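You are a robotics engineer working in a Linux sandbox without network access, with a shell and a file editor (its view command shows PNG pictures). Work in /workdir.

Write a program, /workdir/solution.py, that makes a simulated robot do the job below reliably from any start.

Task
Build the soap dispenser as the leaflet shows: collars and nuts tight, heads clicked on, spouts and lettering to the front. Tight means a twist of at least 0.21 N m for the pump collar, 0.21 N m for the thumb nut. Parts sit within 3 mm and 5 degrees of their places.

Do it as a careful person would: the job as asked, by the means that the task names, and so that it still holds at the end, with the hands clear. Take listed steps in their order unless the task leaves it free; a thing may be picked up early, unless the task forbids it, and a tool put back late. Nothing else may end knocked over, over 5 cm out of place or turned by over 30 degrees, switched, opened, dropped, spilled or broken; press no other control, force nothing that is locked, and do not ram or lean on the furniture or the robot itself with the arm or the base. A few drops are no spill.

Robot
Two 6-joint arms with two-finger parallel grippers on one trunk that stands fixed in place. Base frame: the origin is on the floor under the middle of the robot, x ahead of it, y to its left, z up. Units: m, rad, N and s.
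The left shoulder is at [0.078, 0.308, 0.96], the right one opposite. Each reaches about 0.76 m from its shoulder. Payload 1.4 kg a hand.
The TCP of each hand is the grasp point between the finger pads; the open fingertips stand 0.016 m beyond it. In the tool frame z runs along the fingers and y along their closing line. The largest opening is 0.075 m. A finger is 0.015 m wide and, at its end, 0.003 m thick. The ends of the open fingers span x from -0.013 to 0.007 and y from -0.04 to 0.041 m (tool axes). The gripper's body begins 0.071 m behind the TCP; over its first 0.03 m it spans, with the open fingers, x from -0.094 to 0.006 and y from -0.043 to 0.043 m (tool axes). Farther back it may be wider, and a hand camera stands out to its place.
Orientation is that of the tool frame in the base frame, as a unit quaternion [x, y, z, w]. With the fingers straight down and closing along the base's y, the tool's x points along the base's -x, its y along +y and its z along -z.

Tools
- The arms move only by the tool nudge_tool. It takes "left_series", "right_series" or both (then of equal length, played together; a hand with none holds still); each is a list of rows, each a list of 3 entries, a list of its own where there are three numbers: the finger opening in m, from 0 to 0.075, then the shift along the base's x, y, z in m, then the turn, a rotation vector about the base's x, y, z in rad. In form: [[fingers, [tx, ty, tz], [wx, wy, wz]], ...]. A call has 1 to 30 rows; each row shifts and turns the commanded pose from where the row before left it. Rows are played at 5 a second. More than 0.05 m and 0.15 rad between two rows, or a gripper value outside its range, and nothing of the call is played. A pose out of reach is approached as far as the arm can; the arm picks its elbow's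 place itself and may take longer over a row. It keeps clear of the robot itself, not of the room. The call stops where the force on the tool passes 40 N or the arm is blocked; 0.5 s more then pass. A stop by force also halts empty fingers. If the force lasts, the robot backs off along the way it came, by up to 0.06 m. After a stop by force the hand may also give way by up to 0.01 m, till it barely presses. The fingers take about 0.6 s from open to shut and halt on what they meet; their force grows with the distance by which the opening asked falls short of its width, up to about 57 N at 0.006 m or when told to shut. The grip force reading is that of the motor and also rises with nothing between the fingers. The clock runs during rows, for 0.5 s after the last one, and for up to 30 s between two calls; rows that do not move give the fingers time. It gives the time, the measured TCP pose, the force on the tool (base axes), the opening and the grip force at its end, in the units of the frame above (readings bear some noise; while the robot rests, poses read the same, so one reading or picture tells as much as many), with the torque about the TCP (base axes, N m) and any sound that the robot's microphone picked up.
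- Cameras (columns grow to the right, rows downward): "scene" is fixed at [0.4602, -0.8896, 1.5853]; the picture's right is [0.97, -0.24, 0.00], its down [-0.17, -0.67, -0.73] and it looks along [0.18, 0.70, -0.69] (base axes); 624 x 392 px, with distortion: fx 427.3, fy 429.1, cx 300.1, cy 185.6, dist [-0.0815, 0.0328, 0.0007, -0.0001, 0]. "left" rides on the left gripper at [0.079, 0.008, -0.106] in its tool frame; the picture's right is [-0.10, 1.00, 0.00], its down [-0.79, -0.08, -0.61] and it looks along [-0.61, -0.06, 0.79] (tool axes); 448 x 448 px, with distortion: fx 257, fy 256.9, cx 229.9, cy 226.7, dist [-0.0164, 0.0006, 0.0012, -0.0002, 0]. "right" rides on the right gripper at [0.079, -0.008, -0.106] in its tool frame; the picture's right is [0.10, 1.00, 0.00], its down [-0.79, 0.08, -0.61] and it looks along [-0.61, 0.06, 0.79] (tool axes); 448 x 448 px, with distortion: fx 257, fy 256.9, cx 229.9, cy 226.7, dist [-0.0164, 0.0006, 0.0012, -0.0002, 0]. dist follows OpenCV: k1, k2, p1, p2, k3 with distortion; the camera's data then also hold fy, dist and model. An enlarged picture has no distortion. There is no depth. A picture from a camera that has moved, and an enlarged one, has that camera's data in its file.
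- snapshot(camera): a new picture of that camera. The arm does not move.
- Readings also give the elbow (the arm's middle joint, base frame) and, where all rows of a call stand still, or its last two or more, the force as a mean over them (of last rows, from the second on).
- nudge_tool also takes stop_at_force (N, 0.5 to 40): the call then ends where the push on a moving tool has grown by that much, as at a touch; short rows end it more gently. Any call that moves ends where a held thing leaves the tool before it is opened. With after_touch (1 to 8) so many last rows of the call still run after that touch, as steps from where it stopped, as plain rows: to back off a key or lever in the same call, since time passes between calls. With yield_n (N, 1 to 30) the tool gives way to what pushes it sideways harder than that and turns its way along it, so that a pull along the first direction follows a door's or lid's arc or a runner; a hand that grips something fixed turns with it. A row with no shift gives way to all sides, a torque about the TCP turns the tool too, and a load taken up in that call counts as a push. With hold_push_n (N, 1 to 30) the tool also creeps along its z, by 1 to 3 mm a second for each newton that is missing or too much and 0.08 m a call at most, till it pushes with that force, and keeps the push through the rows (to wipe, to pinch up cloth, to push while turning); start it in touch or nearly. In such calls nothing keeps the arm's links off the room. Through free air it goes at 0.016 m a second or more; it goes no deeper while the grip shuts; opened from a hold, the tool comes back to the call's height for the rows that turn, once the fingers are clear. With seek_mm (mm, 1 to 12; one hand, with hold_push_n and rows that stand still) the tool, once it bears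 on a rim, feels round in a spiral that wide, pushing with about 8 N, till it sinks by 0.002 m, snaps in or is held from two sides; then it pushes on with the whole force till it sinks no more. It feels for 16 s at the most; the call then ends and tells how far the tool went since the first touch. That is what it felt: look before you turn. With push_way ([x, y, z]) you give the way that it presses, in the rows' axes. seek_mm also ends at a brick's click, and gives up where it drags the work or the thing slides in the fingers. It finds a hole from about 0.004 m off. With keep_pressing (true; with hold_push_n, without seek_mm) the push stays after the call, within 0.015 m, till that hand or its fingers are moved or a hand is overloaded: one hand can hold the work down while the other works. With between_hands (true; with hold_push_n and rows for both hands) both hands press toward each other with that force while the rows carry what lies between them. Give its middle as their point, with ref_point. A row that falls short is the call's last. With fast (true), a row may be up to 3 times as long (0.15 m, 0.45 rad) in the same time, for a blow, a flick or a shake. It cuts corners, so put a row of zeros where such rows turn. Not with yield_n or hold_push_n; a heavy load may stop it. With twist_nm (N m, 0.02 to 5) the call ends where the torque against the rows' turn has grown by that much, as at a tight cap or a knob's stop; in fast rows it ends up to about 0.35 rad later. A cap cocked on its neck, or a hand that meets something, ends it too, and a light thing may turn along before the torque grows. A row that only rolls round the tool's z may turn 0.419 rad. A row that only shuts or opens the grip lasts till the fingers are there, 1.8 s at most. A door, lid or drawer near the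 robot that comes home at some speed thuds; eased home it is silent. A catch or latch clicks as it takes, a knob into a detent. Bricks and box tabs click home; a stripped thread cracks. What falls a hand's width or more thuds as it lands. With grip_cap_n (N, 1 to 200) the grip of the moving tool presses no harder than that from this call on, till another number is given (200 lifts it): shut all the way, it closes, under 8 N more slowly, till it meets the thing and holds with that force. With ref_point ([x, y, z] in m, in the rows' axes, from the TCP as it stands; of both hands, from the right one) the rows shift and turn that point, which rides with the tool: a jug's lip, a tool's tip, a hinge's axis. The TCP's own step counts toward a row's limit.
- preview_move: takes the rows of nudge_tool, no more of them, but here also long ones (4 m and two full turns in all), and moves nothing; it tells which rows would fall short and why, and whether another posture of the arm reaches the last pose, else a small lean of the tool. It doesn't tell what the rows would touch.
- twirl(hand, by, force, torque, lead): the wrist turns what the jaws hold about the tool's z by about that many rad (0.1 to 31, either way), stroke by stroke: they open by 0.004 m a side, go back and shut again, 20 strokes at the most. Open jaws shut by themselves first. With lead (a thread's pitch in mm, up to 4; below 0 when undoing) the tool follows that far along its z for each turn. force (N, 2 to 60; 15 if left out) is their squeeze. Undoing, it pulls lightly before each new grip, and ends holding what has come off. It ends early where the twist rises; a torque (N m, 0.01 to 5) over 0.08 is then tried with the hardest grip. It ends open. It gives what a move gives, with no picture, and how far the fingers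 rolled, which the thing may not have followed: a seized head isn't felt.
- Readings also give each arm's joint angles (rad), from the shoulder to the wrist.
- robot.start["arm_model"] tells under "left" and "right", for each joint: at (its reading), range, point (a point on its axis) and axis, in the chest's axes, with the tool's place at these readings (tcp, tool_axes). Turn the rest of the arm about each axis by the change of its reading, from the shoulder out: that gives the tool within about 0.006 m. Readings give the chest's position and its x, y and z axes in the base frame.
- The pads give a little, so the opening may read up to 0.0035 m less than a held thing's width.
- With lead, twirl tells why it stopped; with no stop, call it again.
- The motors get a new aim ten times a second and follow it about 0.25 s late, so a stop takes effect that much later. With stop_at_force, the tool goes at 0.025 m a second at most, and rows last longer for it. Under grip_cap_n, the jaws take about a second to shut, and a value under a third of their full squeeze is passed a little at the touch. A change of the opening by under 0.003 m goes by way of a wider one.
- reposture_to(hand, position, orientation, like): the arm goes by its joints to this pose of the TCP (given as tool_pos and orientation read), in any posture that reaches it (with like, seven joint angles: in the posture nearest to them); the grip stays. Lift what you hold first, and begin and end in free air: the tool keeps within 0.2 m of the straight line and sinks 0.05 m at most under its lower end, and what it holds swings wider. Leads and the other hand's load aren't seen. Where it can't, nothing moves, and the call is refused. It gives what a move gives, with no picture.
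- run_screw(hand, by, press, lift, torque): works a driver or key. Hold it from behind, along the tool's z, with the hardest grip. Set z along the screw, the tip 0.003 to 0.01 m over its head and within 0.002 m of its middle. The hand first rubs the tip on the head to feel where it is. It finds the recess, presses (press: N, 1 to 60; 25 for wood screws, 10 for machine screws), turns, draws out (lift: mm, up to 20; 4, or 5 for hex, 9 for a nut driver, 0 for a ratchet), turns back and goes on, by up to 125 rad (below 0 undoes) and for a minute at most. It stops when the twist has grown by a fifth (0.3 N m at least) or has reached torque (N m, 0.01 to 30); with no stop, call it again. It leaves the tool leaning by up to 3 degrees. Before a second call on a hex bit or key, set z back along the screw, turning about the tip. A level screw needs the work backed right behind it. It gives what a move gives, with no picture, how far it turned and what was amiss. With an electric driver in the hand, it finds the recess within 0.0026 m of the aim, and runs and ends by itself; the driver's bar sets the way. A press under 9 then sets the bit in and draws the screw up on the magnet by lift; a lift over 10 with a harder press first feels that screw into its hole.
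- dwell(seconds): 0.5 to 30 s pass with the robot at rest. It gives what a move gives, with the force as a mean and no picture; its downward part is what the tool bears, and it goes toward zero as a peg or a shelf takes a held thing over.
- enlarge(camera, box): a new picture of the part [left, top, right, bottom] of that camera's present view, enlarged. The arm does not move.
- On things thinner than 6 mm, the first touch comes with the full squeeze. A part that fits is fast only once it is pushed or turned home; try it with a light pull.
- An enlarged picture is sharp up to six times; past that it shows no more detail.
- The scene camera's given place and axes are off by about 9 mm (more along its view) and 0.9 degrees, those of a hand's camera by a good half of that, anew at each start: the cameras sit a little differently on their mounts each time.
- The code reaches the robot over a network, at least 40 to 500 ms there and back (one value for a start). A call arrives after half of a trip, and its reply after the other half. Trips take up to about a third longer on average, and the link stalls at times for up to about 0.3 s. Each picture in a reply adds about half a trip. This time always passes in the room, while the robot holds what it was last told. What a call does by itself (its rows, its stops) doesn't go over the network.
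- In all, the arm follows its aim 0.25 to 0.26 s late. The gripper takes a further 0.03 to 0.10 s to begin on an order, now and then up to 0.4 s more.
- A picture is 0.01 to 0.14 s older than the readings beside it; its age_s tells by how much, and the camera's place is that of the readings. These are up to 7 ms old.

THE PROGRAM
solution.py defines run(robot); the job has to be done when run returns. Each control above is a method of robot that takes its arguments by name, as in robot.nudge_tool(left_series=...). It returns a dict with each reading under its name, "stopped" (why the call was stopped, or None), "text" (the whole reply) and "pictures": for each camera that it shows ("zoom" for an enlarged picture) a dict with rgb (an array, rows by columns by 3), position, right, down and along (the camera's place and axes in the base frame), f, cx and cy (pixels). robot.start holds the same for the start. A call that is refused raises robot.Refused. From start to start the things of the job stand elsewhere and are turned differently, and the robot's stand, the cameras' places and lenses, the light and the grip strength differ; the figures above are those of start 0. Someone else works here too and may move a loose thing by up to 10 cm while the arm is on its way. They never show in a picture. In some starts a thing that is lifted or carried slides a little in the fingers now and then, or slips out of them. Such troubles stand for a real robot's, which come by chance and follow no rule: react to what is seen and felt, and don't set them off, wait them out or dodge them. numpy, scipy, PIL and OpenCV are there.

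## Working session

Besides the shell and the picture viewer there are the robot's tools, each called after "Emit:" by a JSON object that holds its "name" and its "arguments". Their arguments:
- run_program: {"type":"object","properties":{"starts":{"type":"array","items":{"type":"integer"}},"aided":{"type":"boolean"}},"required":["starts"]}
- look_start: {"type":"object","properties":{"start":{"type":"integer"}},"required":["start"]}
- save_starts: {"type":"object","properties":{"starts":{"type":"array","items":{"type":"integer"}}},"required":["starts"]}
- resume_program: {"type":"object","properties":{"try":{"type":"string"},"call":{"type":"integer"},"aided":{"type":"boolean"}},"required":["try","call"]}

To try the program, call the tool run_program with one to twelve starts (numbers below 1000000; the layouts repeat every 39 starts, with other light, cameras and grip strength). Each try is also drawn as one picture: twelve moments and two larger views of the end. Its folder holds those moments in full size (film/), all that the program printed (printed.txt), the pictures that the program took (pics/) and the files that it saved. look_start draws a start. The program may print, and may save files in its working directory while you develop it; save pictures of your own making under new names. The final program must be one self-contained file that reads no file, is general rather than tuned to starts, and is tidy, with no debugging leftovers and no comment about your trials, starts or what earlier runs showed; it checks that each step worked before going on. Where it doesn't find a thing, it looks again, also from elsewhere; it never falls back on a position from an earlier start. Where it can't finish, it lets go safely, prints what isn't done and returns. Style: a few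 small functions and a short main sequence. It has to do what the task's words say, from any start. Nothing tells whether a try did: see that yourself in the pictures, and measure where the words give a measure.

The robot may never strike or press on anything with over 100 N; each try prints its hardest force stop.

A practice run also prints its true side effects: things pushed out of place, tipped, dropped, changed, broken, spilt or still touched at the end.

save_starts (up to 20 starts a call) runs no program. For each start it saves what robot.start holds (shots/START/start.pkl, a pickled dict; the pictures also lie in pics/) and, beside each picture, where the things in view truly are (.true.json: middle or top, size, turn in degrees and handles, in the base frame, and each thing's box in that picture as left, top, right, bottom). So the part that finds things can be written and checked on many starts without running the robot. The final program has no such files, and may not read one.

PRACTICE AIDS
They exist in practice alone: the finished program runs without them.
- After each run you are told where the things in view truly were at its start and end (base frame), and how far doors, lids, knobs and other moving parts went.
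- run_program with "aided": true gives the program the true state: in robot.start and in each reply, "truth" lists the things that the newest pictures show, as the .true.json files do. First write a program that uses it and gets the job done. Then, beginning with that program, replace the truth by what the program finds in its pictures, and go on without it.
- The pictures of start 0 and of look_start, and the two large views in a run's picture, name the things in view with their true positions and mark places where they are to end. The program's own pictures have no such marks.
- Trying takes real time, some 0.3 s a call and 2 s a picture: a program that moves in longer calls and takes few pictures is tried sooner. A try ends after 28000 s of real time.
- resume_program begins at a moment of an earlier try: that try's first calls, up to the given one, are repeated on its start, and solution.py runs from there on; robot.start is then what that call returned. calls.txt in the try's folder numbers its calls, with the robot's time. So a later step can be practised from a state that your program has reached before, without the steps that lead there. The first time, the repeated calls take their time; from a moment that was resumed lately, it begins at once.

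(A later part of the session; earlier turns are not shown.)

```bash
cd /workdir && cat src/e_cell.py src/f_move.py
```

```text
# ---------------------------------------------------------------- the work place and how it is looked at

NESTED, ADRIFT = doubt(1.5, .4, 2, 2), doubt(60, .4, .3, 8)


def apparent_radius(view, arm, shape):
    """About how many pixels a shape on the table reaches from its middle."""
    return view.focus / (arm.camera.pose()[Z, 3] - TABLE) * np.linalg.norm(np.ptp(shape.points, axis=0)) / 2.4


class Seat(collections.namedtuple('Seat', 'parent local entry clear mouth rest lead')):
    """Where a part belongs.

    Above that place it meets the tight fit at entry, is free of all at clear and meets its thread, whose pitch is
    lead, at rest; mouth is the height of the tight fit's rim.
    """

    def pose(self):
        return self.parent.pose() @ self.local

    def height(self, thing):
        return (inv(self.pose()) @ thing.pose())[Z, 3]

    def holds(self, thing):
        return thing.parent is self.parent and self.height(thing) < .0025 + (self.entry if self.lead else 0)


def seats(cell):
    """Every part with its seat, in the leaflet's order."""
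    def on(parent, x, y, z, entry, clear=0, mouth=0, rest=0, lead=0):
        sizes = np.array([entry, clear or entry, mouth or entry, rest, lead]) * MM
        return Seat(parent, shift(x * MM, y * MM, z * MM), *sizes)

    bracket, rows = cell.bracket, sorted(ROWS.values())
    return {**{plate: on(bracket, -34, y, 15, 11) for plate, y in zip(cell.plates[::-1], rows)},
            **{refill: on(bracket, 0, y, 5, 21) for refill, y in zip(cell.refills[::-1], rows)},
            **{insert: on(refill, 0, 0, 11.5, 35.5, 112.5, 112.5) for insert, refill in zip(cell.inserts, cell.refills)},
            **{collar: on(refill, 0, 0, 112.5, 14, 38, rest=8.5, lead=3) for collar, refill in zip(cell.collars, cell.refills)},
            cell.bar: on(bracket, 0, 0, 113.8, 22.2, 41),
            **{nut: on(bracket, 0, y, 121.8, 14.2, rest=9, lead=1.25) for nut, y in zip(cell.nuts, POSTS)},
            **{head: on(insert, 0, 0, 130.8, 8.2) for head, insert in zip(cell.heads, cell.inserts)}}


class Cell:
    """The arms, the things, and what the cameras tell about them."""

    def __init__(self, robot):
        self.belief = belief = Belief()
        self.left, self.right = self.arms = [Arm(robot, belief, name) for name in ('left', 'right')]
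        self.mats = [Thing(belief, 'left mat', left_mat_shape(True)), Thing(belief, 'right mat', right_mat_shape())]
        self.room, self.trunk = room_shape(), Shape().box((-100, 165), (-450, 450), (740, 900), 20)
        self.keep_out = Shape().lathe((240, 0), (240, 165))     # where a bracket that is lost may stand
        self.bracket = Thing(belief, 'bracket', bracket_shape())
        self.plates = [Thing(belief, colour + ' plate', plate_shape(colour)) for colour in ROWS]
        self.refills = [Thing(belief, colour + ' refill', refill_shape(colour)) for colour in ROWS]
        self.inserts, self.collars, self.heads, self.nuts = (
            [Thing(belief, f'{name} {k + 1}', shape()) for k in range(count)] for name, shape, count in (
                ('insert', insert_shape, 3), ('collar', collar_shape, 3), ('head', head_shape, 3),
                ('nut', nut_shape, 2)))
        self.bar = Thing(belief, 'lock bar', bar_shape())
        self.things = [member for member in belief.members if getattr(member, 'shape', None)]
        self.seats, self.missing, self.dice = seats(self), {}, np.random.default_rng(0)

    def other(self, arm):
        return self.arms[arm is self.left]

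    def known(self, *but):
        return [thing for thing in self.things if thing.placed() and thing not in but]

    def floor(self, points):
        """Index of the mat under each point, or -1 for the table."""
        index = np.full(len(points), -1)
        for k, mat in enumerate(self.mats):
            if mat.local is not None:
                block = mat.shape.blocks[0]
                index[(abs(apply(inv(mat.pose()), points) - block[:3]) < block[3:6])[:, :2].all(1)] = k
        return index

    def hang_screens(self, view, arm, thing):
        to_camera = inv(arm.camera.pose())
        view.screens = [(other.shape, to_camera @ other.pose(), 0 if other is thing.parent else .6 * MM)
                        for other in self.known(thing)]
        view.screens += [(shape, to_camera @ pose, 4 * MM) for shape, pose in self.other(arm).bodies()]
        view.screens += [(arm.bodies()[-1][0], to_camera @ arm.pose(), 1.5 * MM)]

    def measure(self, view, arm, thing, least=GOOD_FIT):
        """Fits a thing near where it is believed to be, and learns from the fit if it is good."""
        self.hang_screens(view, arm, thing)
        fit = best_fit(view, thing.shape, *self.belief.expect(arm.camera, thing))
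        good = fit is not None and fit.surprise < 45 and (fit.score > .38 or fit.count >= 25 and fit.merit() > least)
        if good:
            self.belief.learn(arm.camera, thing, fit.pose, fit.weight, fit.pull)
        return good

    def look(self, arm, *things, at=None, margin=.012, least=GOOD_FIT):
        """Measures things in one picture that frames them, or the points at; tells which were seen."""
        points = np.concatenate([apply(thing.pose(), thing.shape.points) for thing in things]) if at is None else at
        view = arm.photograph(points, margin)
        return [self.measure(view, arm, thing, least) for thing in things]

    def measure_fingers(self, arm):
        """Learns from the fingers' outline how the camera sits on the hand."""
        view = arm.photograph(apply(arm.pose(), np.zeros((1, 3))), arm.width / 2 + .024)
        fit = best_fit(view, hand_shape(round(arm.width / MM)), *self.belief.expect(arm.camera, arm), 5)
        good = fit is not None and fit.merit() > .25
        if good:
            self.belief.learn(arm.camera, arm, fit.pose, fit.weight, fit.pull)
        return good

    def resting_poses(self, view, arm, thing, region, spacing, yaws):
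        """Batches of poses, turned alike, in which a thing could rest on pixels of its colour."""
        shape, camera = thing.shape, arm.camera.pose()
        mask = cv2.dilate(view.mask(shape.colour).astype(np.uint8), np.ones((5, 5))) | view.blind
        pixels = np.mgrid[:view.size[0]:spacing, :view.size[1]:spacing].reshape(2, -1).T
        rays = view.rays(pixels[view.sample(mask, pixels) > 0]) @ camera[:3, :3].T
        rays = rays[rays[:, Z] < -.1]
        bulk = shape.blocks[shape.blocks[:, 3:6].prod(1).argmax(), :3]
        for rest in shape.rests:
            on = lambda level: camera[:3, 3] + rays * ((level + apply(rest, bulk)[Z] - camera[Z, 3]) / rays[:, Z])[:, None]
            places = on(TABLE + MAT * ((self.floor(on(TABLE + MAT / 2)) >= 0) | (thing in self.mats)))
            places = places[region(places)]
            for yaw in yaws(rest) if len(places) else ():
                poses = np.tile(turn(Z, yaw) @ rest, (len(places), 1, 1))
                poses[:, :3, 3] = places - poses[0, :3, :3] @ bulk
                yield poses

    def likely_poses(self, view, arm, thing, region, sector, spacing):
        shape, to_camera = thing.shape, inv(arm.camera.pose())
        step = np.clip(1.5 * spacing / apparent_radius(view, arm, shape), 3 * DEG, 15 * DEG)

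        def yaws(rest):
            half = min(sector, np.pi / len(shape.turns)) if rest[Z, Z] ** 2 > .99 else np.pi
            return np.arange(-int(half / step), int(half / step) + 1) * step

        batches, blurred = list(self.resting_poses(view, arm, thing, region, spacing, yaws)), view.blurred(spacing / 2)
        if not batches:
            return []
        poses = np.concatenate(batches)
        scores = np.concatenate([sightings(blurred, shape, to_camera, batch, spacing) for batch in batches])
        best = np.argsort(-scores)[:min(3000, (scores > scores.max() / 3).sum())]
        marks = np.c_[poses[best, :3, 3], poses[best, 2, :3] * .03, poses[best, :2, 2] * .03, poses[best, :2, 0] * .03 / len(shape.turns)]
        return [poses[best[k]] for k in peaks(scores[best], marks, .018, 6)]

    def discover(self, view, arm, thing, region, sector=np.pi, nests=()):
        """Searches a view for a thing that sits in one of its nests, or rests in a region, turned within a sector."""
        thing.forget()
        self.hang_screens(view, arm, thing)
        view.blind = view.shadow(*view.screens[-4:])
        spacing = int(np.clip(apparent_radius(view, arm, thing.shape) / 16, 3, 11))
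        for options in lambda: nests, lambda: [(None, T) for T in self.likely_poses(view, arm, thing, region, sector, spacing)]:
            tried = [(*self.try_pose(view, arm, thing, *option, spacing), option) for option in options()]
            merit, fit, (parent, local) = max(tried, key=lambda entry: entry[0], default=(0, None, (None, None)))
            if merit > GOOD_FIND:
                thing.put(parent, local, NESTED if parent else ADRIFT)
                return fit
        thing.forget()

    def try_pose(self, view, arm, thing, parent, local, spacing):
        thing.put(parent, local, NESTED if parent else ADRIFT)
        if self.crowded(thing):
            return 0, None
        self.hang_screens(view, arm, thing)
        shape, (expected, cov) = thing.shape, self.belief.expect(arm.camera, thing)
        fit = best_fit(view, shape, expected, cov if parent else pinned(view, shape, expected, cov, spacing), 2)
        if not fit or fit.count < 20:
            return 0, None
        spill = 0 if parent else coloured_share(view, shape.colour, view.pixels(apply(fit.pose, halo(view, shape, fit.pose))))[0]
        return fit.merit() * fit.tint * (1 - spill / 2) ** 2, fit

    def crowded(self, thing):
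        """Whether a thing, as it is believed to lie, would be deep inside another."""
        core = apply(thing.pose(), thing.shape.core)
        return any((other.shape.distance(apply(inv(other.pose()), core)) < 0).mean() > .3
                   for other in self.known(thing, *self.mats))


# ---------------------------------------------------------------- moving without touching

def obstacles(cell, *but):
    fixed = [(cell.trunk, np.eye(4))]
    if cell.mats[1].local is not None:
        fixed.append((cell.room, cell.mats[1].pose()))
    if cell.bracket in cell.missing:
        fixed.append((cell.keep_out, shift(*cell.missing[cell.bracket][:2], TABLE)))
    return fixed + bodies_of(cell.known(*but))


def bodies_of(things):
    return [(thing.shape, thing.pose()) for thing in things]


def surroundings(cell, arm):
    return obstacles(cell, arm.held) + cell.other(arm).bodies(45)


def clearance(balls, poses, bodies, far=.05):
    """For each pose, the least distance from spheres in its frame to these bodies."""
    centres = balls[:, :3] @ poses[:, :3, :3].swapaxes(1, 2) + poses[:, None, :3, 3]
    radii, room = np.tile(balls[:, 3], (len(poses), 1)), np.full(centres.shape[:2], far)
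    for shape, pose in bodies:
        local = apply(inv(pose), centres)
        near = (abs(local - shape.middle()) < np.ptp(shape.points, axis=0) / 2 + far + radii[..., None]).all(2)
        room[near] = np.minimum(room[near], shape.distance(local[near]) - radii[near])
    return room.min(1)


def as_balls(points):
    return np.c_[points, np.zeros(len(points))]


def laden_balls(arm):
    load = [as_balls(apply(arm.held.local, arm.held.shape.cloud))] if arm.held else []
    return np.concatenate([hand_balls(arm.width), hand_balls(max(arm.width, arm.opening)), *load])


def raised(arm, T, height):
    """A pose within reach that is like T, but at least so high."""
    outward = unit((T[:3, 3] - arm.base) * [1, 1, 0])
    lift = UP * max(height - T[Z, 3], 0)
    options = np.array([nudged(T, np.r_[lift - .06 * k * outward * DEG * 6, np.cross(outward, UP) * k * 3 * DEG])
                        for k in range(16)])
    return options[np.minimum(arm.slack(options), .03).argmax()]


def room_along(arm, corners, bodies):
    """The tool poses on a way through some corners, and the room that each body and the wall leave in them."""
    joints = [arm.joints(), *map(within_limits, solve_joints(arm.base, np.array(corners)))]
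    joints = np.concatenate([np.linspace(a, b, int(abs(b - a).max() / .03) + 2) for a, b in zip(joints, joints[1:])])
    poses, balls = np.array([joint_frames(arm.base, q)[-1] for q in joints]), laden_balls(arm)
    return poses, np.array([clearance(balls, poses, [body]) for body in bodies] + [arm.wall_room(joints) + .01])


def rate_way(arm, corners, bodies):
    """The length of a way through tool poses, and a cost for flying close or low."""
    (poses, room), balls = room_along(arm, corners, bodies), laden_balls(arm)
    steps = np.diff(poses[:, :3, 3], axis=0)
    along = np.r_[0, np.cumsum(np.linalg.norm(steps, axis=1))]
    wanted = np.minimum(np.minimum(room[:, :1] - .002 + .2 * along, room[:, -1:] - .002 + .2 * (along[-1] - along)), .028)
    lack = np.maximum(wanted - room, 0) * np.where(room < .006, 2, 1 - np.clip(room, 0, .03) / .04)
    low = (poses[1:, Z, :3] @ balls[:, :3].T - balls[:, 3]).min(1) + poses[1:, Z, 3] < TABLE + .135
    return along[-1], 60 * lack.max(1).sum() + 3 * max(np.linalg.norm(steps[low, :2], axis=1).sum() - .05, 0)


def strikes(cell, arm, corners):
    room = room_along(arm, corners, obstacles(cell, arm.held)[1:] + cell.other(arm).bodies(10))[1]
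    return (room.min(1) < np.minimum(room[:, [0, -1]].min(1), 0) - .002).any()


def ways_to(cell, arm, target):
    """Ways in order of simplicity, each with the risk at which the search may end after it."""
    yield [target], .02
    for height in np.arange(.85, 1.11, .05):
        start, end = (raised(arm, T, height) for T in (arm.pose(), target))
        yield [start, end, target], .05 + .5 * (height - .85)
    for count in range(60):
        height = cell.dice.uniform(.9, 1.1)
        vias = [nudged(raised(arm, T, height), cell.dice.normal(0, doubt(40, 0, 8, 12))) for T in (arm.pose(), target)]
        vias = [vias[0], home(arm), vias[1]] if count % 3 == 0 else vias
        if (arm.slack(np.array(vias)) > 0).all():
            yield [*vias, target], .5 + count / 40


def go(cell, arm, target, hold=3):
    """Takes the hand to a pose by a short way that keeps clear of everything."""
    bodies, ways = surroundings(cell, arm), []
    for corners, bearable in ways_to(cell, arm, target):
        length, risk = rate_way(arm, corners, bodies)
        ways.append((length + risk, risk, corners))
        if min(ways, key=lambda way: way[0])[1] < bearable:
            break
    for _, _, corners in sorted(ways, key=lambda way: way[0]):
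        if not strikes(cell, arm, corners):
            return arm.sweep(corners, hold=hold)
    raise Trouble(f'the {arm.name} hand has no free way')


def home(arm):
    return hand_at([.27, .36 if arm.side > 0 else -.44, 1.07], 0, 15 * DEG)


def take_turn(cell, arm):
    """Sends the other arm home before this one works."""
    other = cell.other(arm)
    if np.linalg.norm(gap(other.pose(), home(other))[:3]) > .06:
        go(cell, other, home(other), hold=0)


def vantage(cell, arm, point, distance, yaw=0., pitch=15., room=.035, drawback=lambda eye: 0):
    """A free pose from which the camera sees a point well, near the given yaw off the arm's line and pitch."""
    line = np.arctan2(*(point - arm.base)[1::-1])
    options = np.array(list(itertools.product(range(-90, 91, 15), range(-16, 57, 8), (8, 16, 24), (1, 1.15, 1.3, 1.6))))
    poses = np.array([hand_at([0, 0, 0], line + a * DEG, b * DEG) for a, b, _, _ in options])
    sight = np.c_[-np.sin(options[:, 2] * DEG), 0 * options[:, 2], np.cos(options[:, 2] * DEG)] * options[:, 3:] * distance
    poses[:, :3, 3] = point - np.einsum('nij,nj->ni', poses[:, :3, :3], sight + arm.mount[:3, 3])
    costs = (((options - [yaw, pitch, 18, 1]) / [30, 15, 10, .25]) ** 2).sum(1)
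    order = np.argsort(costs)
    order = order[arm.slack(poses[order]) > .06][:300]
    order = order[clearance(laden_balls(arm), poses[order], surroundings(cell, arm), room + .001) > room]
    least, best = np.inf, None
    for k in itertools.takewhile(lambda k: costs[k] < least, order):
        cost = costs[k] + drawback(apply(poses[k], arm.mount[:3, 3]))
        if cost < least:
            least, best = cost, poses[k]
    return best


def view_from(cell, arm, point, distance, yaw=0., pitch=15., room=.035):
    take_turn(cell, arm)
    pose = vantage(cell, arm, np.asarray(point), distance, yaw, pitch, room)
    if pose is not None:
        go(cell, arm, pose)
    return pose is not None


# ---------------------------------------------------------------- finding things

def centre(thing):
    return apply(thing.pose(), thing.shape.middle())


def within(point, radius):
    return lambda places: np.linalg.norm((places - point)[:, :2], axis=1) < radius


def on_table(cell):
    def region(places):
        x, y, _ = apply(inv(cell.mats[1].pose()), places).T
        return (x > -.29) & (x < np.where(y > .42, .22, .07)) & (y > -.4) & (y < WALL)
    return region


def search_near(cell, arm, thing, place, radius=.03, **options):
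    """Searches for a thing around a place, from near by and enlarged, and learns from what is seen."""
    size = np.linalg.norm(np.ptp(thing.shape.points, axis=0))
    for yaw in 0, 40:
        if view_from(cell, arm, place, .17 + radius + .55 * size, yaw, 10, .05):
            view = arm.photograph(place[None], radius + .55 * size)
            fit = cell.discover(view, arm, thing, within(place, radius + size / 4), nests=nests(cell, thing), **options)
            if fit:
                cell.belief.learn(arm.camera, thing, fit.pose, fit.weight, fit.pull)
                return True
    thing.forget()
    return False


def comb(cell, things, lookouts, region, distance=.4, **options):
    """Looks at places (arm, point, yaw) one after another until all these things are found."""
    for arm, point, yaw in lookouts:
        if things and view_from(cell, arm, point, distance, yaw, 10):
            view = arm.photograph()
            glimpsed = [thing for thing in things if cell.discover(view, arm, thing, region, **options)]
            found = [thing for thing in glimpsed if search_near(cell, arm, thing, centre(thing), **options)]
            things = [thing for thing in things if thing not in found]
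    if things:
        raise Trouble('cannot find the ' + ', '.join(thing.name for thing in things))


def calibrate(cell, arm, mat):
    """Finds how the camera sits, finds the arm's mat, and learns the joints' errors from several views of it."""
    for opening in .02, .04, .03, .012:
        arm.grip(opening)
        if cell.measure_fingers(arm) and opening > .02:
            break
    arm.opening = WIDEST
    lookouts = [(arm, [x, y * arm.side, TABLE], 0) for y in (.3, .45, .15) for x in (.43, .55, .33)]
    comb(cell, [mat], lookouts, lambda places: places[:, Y] * arm.side > 0, .46, sector=20 * DEG)
    for yaw, pitch, distance in (0, 30, .4), (-60, 15, .38), (-30, -5, .36), (60, 15, .38), (30, 35, .36):
        if view_from(cell, arm, centre(mat) * [1, 1, 0] + UP * TABLE, distance, yaw, pitch, .05):
            cell.look(arm, mat)


def nests(cell, thing):
    """Where a part may sit in the kit's holders or, once it was lost, in its seat: (parent, pose in it)."""
    (left, right), found = cell.mats, []
    if thing in cell.plates:
        found = [(left, shift(.075, y, 0)) for y in (.09, 0, -.09)]
    if thing in cell.inserts:
        found = [(right, shift(0, y, .0035)) for y in (.062, 0, -.062)]
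    if thing is cell.bar:
        found = [(left, shift(0, 0, .008))]
    if thing in cell.missing and (seat := cell.seats.get(thing)) and seat.parent.placed():
        found += [(seat.parent, seat.local @ shift(0, 0, z)) for z in np.arange(0, min(seat.entry, .016), .002)]
    return found


def take_stock(cell, arm, mat, things):
    """Finds the small parts on a mat; gives those that are not there."""
    middle = centre(mat) * [1, 1, 0] + UP * TABLE
    for yaw, ahead in (0, .02), (0, .12), (-35, .06), (35, .06):
        if things and view_from(cell, arm, middle + [ahead, 0, ahead / 2], .3, yaw):
            view = arm.photograph(apply(mat.pose(), mat.shape.points), .02)
            cell.measure(view, arm, mat)
            for thing in list(things):
                region = lambda places: (cell.floor(places) == cell.mats.index(mat)) & (not nests(cell, thing))
                fit = cell.discover(view, arm, thing, region, nests=nests(cell, thing))
                if fit:
                    cell.belief.learn(arm.camera, thing, fit.pose, fit.weight, fit.pull)
                    things.remove(thing)
    return things


def table_lookouts(cell, point):
    """Places from which to search the table, those near a point first."""
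    places = apply(cell.mats[1].pose(), [(x, y, 0) for x in (-.17, .03) for y in (-.2, .05, .3, .55, .8)])
    places = sorted(places, key=lambda place: np.linalg.norm(place - point))
    return [(cell.arms[int(place[Y] < -.05)], place, yaw) for yaw in (0, 45, -45) for place in places]


def survey(cell):
    for arm in cell.arms:
        arm.sweep([home(arm)])
    calibrate(cell, cell.right, cell.mats[1])
    cell.left.wall = apply(cell.mats[1].pose(), [-.1, WALL, 0])[Y]
    calibrate(cell, cell.left, cell.mats[0])
    cell.mats[0].shape = left_mat_shape()
    missing = take_stock(cell, cell.right, cell.mats[1], cell.inserts + cell.collars + cell.nuts + cell.heads)
    between_mats = (centre(cell.mats[0]) + centre(cell.mats[1])) / 2 * [1, 1, 0] + UP * TABLE
    lookouts = [(cell.right, between_mats, 0), *table_lookouts(cell, between_mats)]
    comb(cell, [cell.bracket], lookouts, on_table(cell), .42)
    for arm in cell.right, cell.left:
        if view_from(cell, arm, centre(cell.bracket), .36, 0, 20):
            cell.look(arm, cell.bracket)
    missing += take_stock(cell, cell.left, cell.mats[0], cell.plates + [cell.bar])
    comb(cell, cell.refills + missing, table_lookouts(cell, centre(cell.mats[0]) + [.1, 0, 0]), on_table(cell), .4)
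```

```bash
cd /workdir && cat src/g_plan.py src/h_hand.py src/i_screw.py
```

```text
# ---------------------------------------------------------------- choosing grips and stopovers

def pitch_of(tools):
    return np.arctan2(-tools[..., Z, X], -tools[..., Z, Z])


def backed_off(tools, distance):
    """Tool poses drawn back and up from what the open fingers are around."""
    out = tools.copy()
    out[..., :3, 3] += distance * unit(UP - tools[..., :3, Z])
    return out


def pose_costs(arm, tools, *also):
    """How awkward tool poses are for an arm that must also reach some others; infinite if it cannot."""
    slack = np.min([arm.slack(poses) for poses in (tools, *also)], 0)
    tilt = ((pitch_of(tools) - 20 * DEG) / (35 * DEG)) ** 2 + (tools[..., Z, Y] / .4) ** 2
    roll = (solve_joints(arm.base, tools)[..., 5] / 1.8) ** 2
    return np.where(slack > .03, (.12 / (abs(slack) + .03)) ** 2 + tilt + roll, np.inf)


def crowding(tools, opening, bodies):
    """A cost for how near the open hand comes to these bodies; infinite if it touches them."""
    balls, costs = hand_balls(opening), 0
    for part, margin, weight in (balls[:, Z] > -.035, .01, 1), (balls[:, Z] < -.035, .014, 5):
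        room = np.array([clearance(balls[part], tools, [body], margin) for body in bodies])
        costs = costs + np.where(room.min(0) > 0, weight * ((1 - room / margin) ** 2).sum(0), np.inf)
    return costs


def grip_costs(cell, thing, grips, poses, rise, ignored=()):
    """The cost of holding a thing in each of these poses (rows) with each arm and grip (columns)."""
    tools, widths, extras, _ = map(np.array, zip(*grips))
    tools, bodies = poses[:, None] @ tools, obstacles(cell, thing, *ignored)
    costs = np.stack([pose_costs(arm, tools, shift(rise * UP) @ tools, backed_off(tools, .06)) for arm in cell.arms], 1)
    lowest = (tools[..., Z, :3] @ BODY_BALLS[:, :3].T - BODY_BALLS[:, 3]).min(-1) * MM + tools[..., Z, 3]
    costs += np.where(lowest > TABLE, extras, np.inf)[:, None]
    costs[:, [arm.held not in (None, thing) for arm in cell.arms]] = np.inf
    for width in np.unique(widths):
        rows, columns = np.nonzero(np.isfinite(costs).any(1) & (widths == width))
        costs[rows, :, columns] += crowding(tools[rows, columns], width + .012, bodies)[:, None]
    return costs.reshape(len(poses), -1)


def free_places(cell, thing, region=lambda places: True, count=5):
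    """Poses in which a thing could rest on open, level ground, all ways round."""
    grid = np.array(list(itertools.product(np.arange(-.2, .12, .02), np.arange(.1, .98, .02), [0])))
    places = apply(cell.mats[1].pose(), grid)
    reach = np.ptp(thing.shape.points, axis=0).max() / 2
    floors = np.array([cell.floor(places + step) for step in circle(reach, 0, count=8)])
    places[:, Z] = TABLE + MAT * (floors[0] >= 0)
    spots = np.array([shift(place + .024 * UP) for place in places])
    bodies = [body for body in obstacles(cell, thing) if body[0] is not cell.room]
    room = clearance(np.array([[0, 0, .1, 0]]), spots, [(cell.room, cell.mats[1].pose())], .12)
    for shape, pose in bodies:
        points = apply(pose, shape.cloud)
        points = points[points[:, Z] > TABLE + MAT + .003]
        if len(points):
            room = np.minimum(room, np.linalg.norm(places[:, None, :2] - points[:, :2], axis=2).min(1))
    far = np.min([np.linalg.norm((places - arm.base)[:, :2], axis=1) for arm in cell.arms], 0)
    fit = (np.ptp(floors, axis=0) == 0) & (room > reach + .012) & region(places)
    scores = np.where(fit, 1 + room - 2 * (far - .38) ** 2, -1)
    return np.array([shift(places[k]) @ turn(Z, yaw) @ rest for k in peaks(scores, places, .07, count)
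                     for yaw in np.arange(0, 360, 20) * DEG for rest in thing.shape.rests]).reshape(-1, 4, 4)


def lift_out(cell, thing):
    """How far a thing must rise straight up to come free of what it sits in."""
    if thing.parent is cell.seats[thing].parent:
        return cell.seats[thing].clear + .01
    return .128 if thing.parent and thing in cell.inserts else .022


def first_grips(cell, thing, ignored=()):
    """The grips to choose from, and what it costs to begin with each of them in each hand."""
    if thing.parent not in cell.arms:
        grips = thing.shape.grips
        return grips, grip_costs(cell, thing, grips, thing.pose()[None], lift_out(cell, thing), ignored)[0]
    grips = [Grip(inv(thing.local), thing.parent.width), *thing.shape.grips]
    return grips, np.where(np.arange(2 * len(grips)) == cell.arms.index(thing.parent) * len(grips), 0, np.inf)


def plan_move(cell, thing, goals, rise):
    """The arm and grip for the first move towards one of the goal poses, where it ends, and whether that is the goal."""
    grips, start = first_grips(cell, thing)
    ends, onward = goals, grip_costs(cell, thing, grips, goals, rise)
    if (start + onward).min() > 6 and len(stops := free_places(cell, thing)):
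        ends, resting = np.r_[goals, stops], grip_costs(cell, thing, grips, stops, .02)
        for _ in range(3):
            onward = np.r_[onward[:len(goals)], resting + 3 + (resting + onward.min(0)).min(1)[:, None]]
    end, option = np.unravel_index((start + onward).argmin(), onward.shape)
    if not np.isfinite(start[option] + onward[end, option]):
        raise Trouble(f'no grip brings the {thing.name} to its place')
    side, index = divmod(option, len(grips))
    return cell.arms[side], grips[index], ends[end], end < len(goals)


# ---------------------------------------------------------------- picking up and putting down

CLOSE = np.array([.5 * MM, .5 * MM, 1.5 * MM, 1.2 * DEG, 1.2 * DEG, .8 * DEG])
IN_HAND = np.array([1.5 * MM, .4 * MM, 1.5 * MM, 1 * DEG, 2.5 * DEG, 1 * DEG])
SLIDE = IN_HAND * [1, .1, 1, .1, 1, .1]
EMPTY = .0012     # the opening of fingers that have shut on nothing


def see(cell, arm, thing, spread):
    for more in 0, doubt(4, 2, 4, 4):
        thing.loosen(spread + more)
        if cell.look(arm, thing)[0]:
            return
    raise Lost(thing)


def reach_around(cell, arm, thing, grip):
    """Brings the open fingers around a thing, looking at it on the way."""
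    target = lambda distance: backed_off(thing.pose() @ grip.tool, distance)
    above = min(apply(thing.pose(), thing.shape.points)[:, Z].max() - target(0)[Z, 3], .04)
    roomy = lambda extra: clearance(hand_balls(grip.width + extra), target(.004)[None], obstacles(cell, thing)) > .003
    take_turn(cell, arm)
    arm.opening = min(grip.width + next(filter(roomy, (.026, .018)), .012), WIDEST)
    go(cell, arm, target(above + .04))
    see(cell, arm, thing, doubt(3, .2, .2, 3))
    arm.slide(target(above + .015), target(.002))
    see(cell, arm, thing, doubt(1, .2, .2, 1))
    arm.trim(target(0), PINCH, CLOSE * [2, 2, 1, 2, 2, 2] * grip.play)
    if np.linalg.norm(arm.miss(target(0), PINCH, 0)[0][:3]) > .004 * grip.play:
        thing.shape.grips = [other for other in thing.shape.grips if other is not grip]
        raise Trouble(f'the fingers do not get around the {thing.name}')


def pick(cell, arm, thing, grip):
    rise = lift_out(cell, thing)
    reach_around(cell, arm, thing, grip)
    off = apply(inv(arm.pose()) @ thing.pose() @ grip.tool, PINCH) - PINCH
    arm.grip(0)
    if not -.005 < arm.width - grip.width < .003:
        raise Lost(thing)
    thing.put(arm, shift(off * [1, 0, 1]) @ inv(grip.tool), IN_HAND, PINCH)
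    arm.held = thing
    arm.slide(shift(rise * UP) @ arm.pose())
    check_hold(cell, arm)


def has_slid(cell, view, arm):
    """Whether a view shows the held thing away from where it is believed to sit in the fingers."""
    thing, lever = arm.held, adjoint(inv(arm.held.local) @ shift(PINCH))
    cell.hang_screens(view, arm, thing)
    expected, cov = cell.belief.expect(arm.camera, thing)
    wide = cov + lever * (4 * SLIDE) ** 2 @ lever.T
    near, far = Fit(view, thing.shape, expected, expected, wide, 2), best_fit(view, thing.shape, expected, wide)
    fit = far if far and far.merit() > 1.2 * near.merit() else near
    off = log6(inv(expected) @ fit.pose)
    return fit.merit() < GOOD_FIT or off @ fit.weight @ np.linalg.solve(np.eye(6) + cov @ fit.weight, off) > 16


def check_hold(cell, arm):
    """Measures how the held thing sits in the fingers, which may have changed."""
    thing = arm.held
    for spread, margin in (.4, .016), (4, .03):
        thing.loosen(spread * SLIDE, PINCH)
        view = arm.photograph(apply(thing.pose(), thing.shape.points), margin)
        if spread < 1 and has_slid(cell, view, arm):
            thing.loosen(4 * SLIDE, PINCH)
        if arm.width > EMPTY and cell.measure(view, arm, thing):
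            return
    raise Lost(thing)


def let_go(cell, arm, width, away=.06):
    arm.relax(width + .012)
    arm.held = None
    take_turn(cell, arm)
    arm.slide(backed_off(arm.pose(), away))


def set_down(cell, arm, pose):
    """Stands or lays the held thing on the table."""
    thing = arm.held
    target = lambda height: shift(height * UP) @ pose @ inv(thing.local)
    go(cell, arm, target(.025))
    check_hold(cell, arm)
    arm.slide(target(.004), pace=.15)
    arm.sink(.02, 2)
    thing.put(None, shift(*(thing.pose() - pose)[:2, 3], 0) @ pose, doubt(2, 1, 1, 2))
    let_go(cell, arm, arm.width + .01)
    see(cell, arm, thing, doubt(4, .2, .2, 4))


def post_observer(cell, arm, points):
    """Brings the other camera to where it sees these points across this one's line of sight; gives all viewers."""
    other, middle, bodies = cell.other(arm), points.mean(0), obstacles(cell, arm.held) + arm.bodies()
    sight = unit(middle - arm.camera.pose()[:3, 3])

    def drawback(eye):
        hidden = [shape.hides(apply(inv(pose), points), apply(inv(pose), eye), 0) for shape, pose in bodies]
        return 16 * np.any(hidden, 0).mean() + 12 * (unit(middle - eye) @ sight) ** 2

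    pose = vantage(cell, other, middle, .29, -20 * other.side, 20, .04, drawback)
    if pose is None:
        return [arm]
    go(cell, other, pose)
    return [other, arm]


def around_mouth(thing, seat, reach):
    """Points of a part that is about to go into its seat, within reach of the rim."""
    points = apply(seat.pose() @ shift((seat.entry + .003) * UP), thing.shape.cloud)
    return points[abs(points[:, Z] - seat.pose()[Z, 3] - seat.mouth) < reach]


def watch_seat(cell, viewers, thing, seat, wide=False):
    """Measures a part and the things around its seat, in one picture for each viewer; gives those seen."""
    points = around_mouth(thing, seat, .09)
    near = [other for other in cell.known(thing, *cell.mats) if other.parent not in (None, *cell.mats)
            and other.shape.distance(apply(inv(other.pose()), points)).min() < .03]
    things = list(dict.fromkeys([cell.bracket] * wide + [seat.parent, *near, thing]))
    points = np.concatenate([points, *(apply(each.pose(), each.shape.points) for each in (cell.bracket, thing) * wide)])
    cell.bracket.loosen(doubt(.5, .05, .05, .2))
    spots = [points]
    if thing is cell.bar and not wide:
        spots = [apply(seat.pose(), [(0, y * MM, z) for z in (-.02, .035)]) for y in POSTS]
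    return {each for arm in viewers for spot in spots
            for each in itertools.compress(things, cell.look(arm, *things, at=spot, margin=.025))}


def keep_watch(cell, viewers, seat, wide=False):
    """Watches the seat of the last viewer's part, and makes sure of the part or the bracket if one is not seen."""
    thing = viewers[-1].held
    seen = watch_seat(cell, viewers, thing, seat, wide)
    if thing not in seen:
        check_hold(cell, viewers[-1])
    if not seen - {thing} or wide and cell.bracket not in seen:
        see(cell, viewers[0], cell.bracket, doubt(2, .1, .1, 1))


def over_seat(thing, seat, height, aside=(0, 0)):
    """The tool pose that holds a part so high over its seat."""
    return seat.pose() @ shift(*aside, height) @ inv(thing.local)


def line_up(cell, viewers, seat, aside):
    """Steers the held part by sight until sinking would bring it into its seat."""
    arm, thing = viewers[-1], viewers[-1].held
    allowed = CLOSE * ([1, 1, 1.5, .5, .5, .3] if thing is cell.bar else [1, 1, 1.5, 1, 1, 1])
    arm.slide(over_seat(thing, seat, seat.entry + .008, aside), pace=.2)
    for count in range(6):
        keep_watch(cell, [arm] if count % 3 and thing is not cell.bar else viewers, seat)
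        if seat.height(thing) < seat.entry + .0015:
            arm.slide(over_seat(thing, seat, seat.entry + .008, aside), pace=.2)
        tip = apply(thing.local, (seat.mouth - seat.entry) * UP)
        if arm.trim(over_seat(thing, seat, seat.entry, aside), tip, allowed * (1 + count / 5), .004):
            return


def after_contact(cell, viewers, seat):
    """Measures how high the held part is over its seat, allowing that a touch has shifted it or the bracket."""
    thing = viewers[-1].held
    cell.bracket.loosen(doubt(1.2, .05, .05, .4))
    thing.loosen(SLIDE * [.5, 1, .5, 1, .5, 1], PINCH)
    keep_watch(cell, viewers, seat)
    return seat.height(thing)


def slip_in(cell, viewers, seat):
    arm, depth = viewers[-1], min(.005, .55 * (seat.entry - seat.rest))
    return (arm.sink(seat.height(arm.held) - seat.entry + depth, 4)
            or after_contact(cell, viewers, seat) < seat.entry - depth / 2)


def snap_on(cell, viewers, seat):
    arm = viewers[-1]
    arm.snapped = False
    arm.sink(seat.height(arm.held), 3)
    for force in np.arange(5, 17, 1.5):
        if not arm.snapped:
            arm.press(force)
    return arm.snapped or after_contact(cell, viewers, seat) < .0015


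def enter(cell, arm, seat, ease_in):
    """Lines the held part up and eases it into its seat, trying around that place if it meets the rim."""
    thing = arm.held
    go(cell, arm, over_seat(thing, seat, seat.clear + .018))
    check_hold(cell, arm)
    viewers = post_observer(cell, arm, around_mouth(thing, seat, .018)[::2])
    keep_watch(cell, viewers, seat, wide=True)
    if seat.clear > seat.entry:
        arm.trim(over_seat(thing, seat, seat.clear + .008), thing.local[:3, 3], 3 * CLOSE)
    for aside in np.r_[np.zeros((2, 3)), circle(1.3 * MM, 0, count=4)][:, :2]:
        line_up(cell, viewers, seat, aside)
        if ease_in(cell, viewers, seat):
            return viewers
    raise Trouble(f'the {thing.name} does not go into its seat')


def push_home(cell, viewers, seat):
    """Sinks the held part as far into its seat as it slides, and lets go of it there."""
    arm, thing = viewers[-1], viewers[-1].held
    for force in 2, 5, 8:
        if seat.height(thing) > seat.rest + .004:
            arm.slide(over_seat(thing, seat, seat.rest), pace=.12)
        arm.sink(seat.height(thing) - seat.rest + .005, force)
        if after_contact(cell, viewers, seat) < seat.rest + .002:
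            break
    else:
        raise Trouble(f'the {thing.name} sticks {seat.height(thing) / MM:.0f} mm above its seat')
    thing.put(seat.parent, seat.local @ shift(seat.height(thing) * bool(seat.rest) * UP), doubt(.5, .8, .6, 1))
    let_go(cell, arm, arm.width + .002)
    if thing not in watch_seat(cell, [arm], thing, seat):
        see(cell, arm, thing, doubt(.5, 1.5, 3, 1))


def bring(cell, thing, goals, rise):
    """Gets a thing in a grip that suits one of the goal poses, by way of stopovers; gives the arm and that goal."""
    for _ in range(5):
        arm, grip, end, final = plan_move(cell, thing, goals, rise)
        if not arm.held:
            pick(cell, arm, thing, grip)
        if final:
            return arm, end
        set_down(cell, arm, end)
    raise Trouble(f'cannot bring the {thing.name} to its place')


# ---------------------------------------------------------------- threads and catches

LIGHT_GRIP = 10     # N; it slips before a thread can suffer
TIGHT = .4          # N m beyond the joints' friction


def stroke_poses(cell, arm, thing, pitch):
    """The tool poses, clockwise about a round part's axis, through which a hand can turn it."""
    grip = thing.shape.grips[0]
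    point = apply(thing.pose() @ grip.tool, PINCH)
    yaws = np.arctan2(*(point - arm.base)[1::-1]) + np.arange(100, -101, -10) * DEG
    tools = np.array([hand_at(point, yaw, pitch) @ shift(-PINCH) for yaw in yaws])
    free = (arm.slack(tools) > .1) & (clearance(hand_balls(grip.width + .014), tools, obstacles(cell, thing)) > -.003)
    return tools[11 - np.cumprod(free[10::-1]).sum():10 + np.cumprod(free[10:]).sum()]


def stroke(arm, tools, drop, press, pace):
    """Turns what the fingers hold through these poses, pressing on it as it drops."""
    tools = np.array([shift(-depth * UP) for depth in np.linspace(0, drop, len(tools))]) @ tools
    arm.follow(solve_joints(arm.base, tools[1:]), pace, lead=arm.pushing(-press * UP), fast=pace > 1)


def take_hold(arm, thing, force):
    arm.grip(0, force)
    if not -.004 < arm.width - thing.shape.grips[0].width < .002:
        raise Trouble(f'the fingers have missed the {thing.name}')


def gauge(cell, arm, thing, seat, height, spread=.7):
    """Measures how high a part sits on its thread, given about how high it should."""
    for more in 1, 4:
        thing.put(seat.parent, seat.local @ shift(height * UP), doubt(.15 * more, spread * more, .3 * more ** 2))
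        cell.bracket.loosen(doubt(1, .05, .05, .3) * more)
        if {thing} < watch_seat(cell, [arm], thing, seat):
            return seat.height(thing)
    raise Lost(thing)


def swing_back(cell, arm, thing, pitch, share, height):
    """Lets go of a part, turns the hand back to a share of its stroke and gauges the part; gives the stroke from there."""
    seat = cell.seats[thing]
    arm.relax(thing.shape.grips[0].width + .014)
    thing.local = seat.local @ shift(height * UP)
    tools, before = stroke_poses(cell, arm, thing, pitch), centre(thing)
    if len(tools) < 4:
        raise Trouble(f'the hand has no room to turn the {thing.name}')
    now, goal = np.argmin([np.linalg.norm(gap(arm.pose(), tool)[3:]) for tool in tools]), int(share * len(tools))
    arm.sweep(tools[np.linspace(now, goal, abs(goal - now) + 1, dtype=int)], pace=2.2, fast=True)
    gauge(cell, arm, thing, seat, height)
    tools = shift(centre(thing) - before) @ tools[goal:]
    arm.trim(tools[0], PINCH, CLOSE * [5, 5, 1.6, 3, 3, 5], tries=3)
    return tools


def tighten(arm, thing, friction):
    """Turns a part on in small steps with the hardest grip; tells whether that took the twist of a tight one."""
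    take_hold(arm, thing, 200)
    step = shift(centre(thing)) @ turn(Z, -3 * DEG) @ shift(-centre(thing))
    for count in range(18):
        arm.send([solve_joints(arm.base, step @ arm.command)] * 2)
        if arm.twist > friction + TIGHT or (count > 4 and arm.twist < friction + .08):
            break
    return arm.twist > friction + TIGHT


def screw_down(cell, thing, seat):
    """Runs a part down its thread stroke by stroke and tightens it."""
    arm, pitch = max(itertools.product(cell.arms, np.array([15, 22, 30, 38]) * DEG),
                     key=lambda way: len(stroke_poses(cell, way[0], thing, way[1])) - 15 * way[1])
    tools, width = stroke_poses(cell, arm, thing, pitch), thing.shape.grips[0].width
    if len(tools) < 4:
        raise Trouble(f'no hand can turn the {thing.name}')
    reach_around(cell, arm, thing, Grip(inv(thing.pose()) @ tools[0], width))
    drop, heights, twists, tight = seat.lead * (len(tools) - 1) / 36, [], [.1], False
    for _ in range(int(seat.height(thing) / drop * 1.5) + 12):
        heights.append(max(seat.height(thing), 0))
        tools, left = tools[:max(int(heights[-1] / seat.lead * 36) + 4, 6)], max(heights[-1] - drop, 0)
        take_hold(arm, thing, LIGHT_GRIP)
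        stroke(arm, tools, heights[-1] - left, 1.5, 1.5)
        twists.append(arm.twist)
        if left < .5 * MM or (len(heights) > 4 and heights[-5] - heights[-1] < drop):
            swing_back(cell, arm, thing, pitch, .4, left)
            if tight := tighten(arm, thing, np.clip(np.median(twists), .08, .25)):
                break
        tools = swing_back(cell, arm, thing, pitch, 0, left)
    arm.relax(width + .014)
    height = gauge(cell, arm, thing, seat, seat.height(thing))
    arm.slide(backed_off(arm.pose(), .06))
    if not tight or height > .0018:
        raise Trouble(f'the {thing.name} is not tight, {height / MM:.0f} mm above its seat')
```

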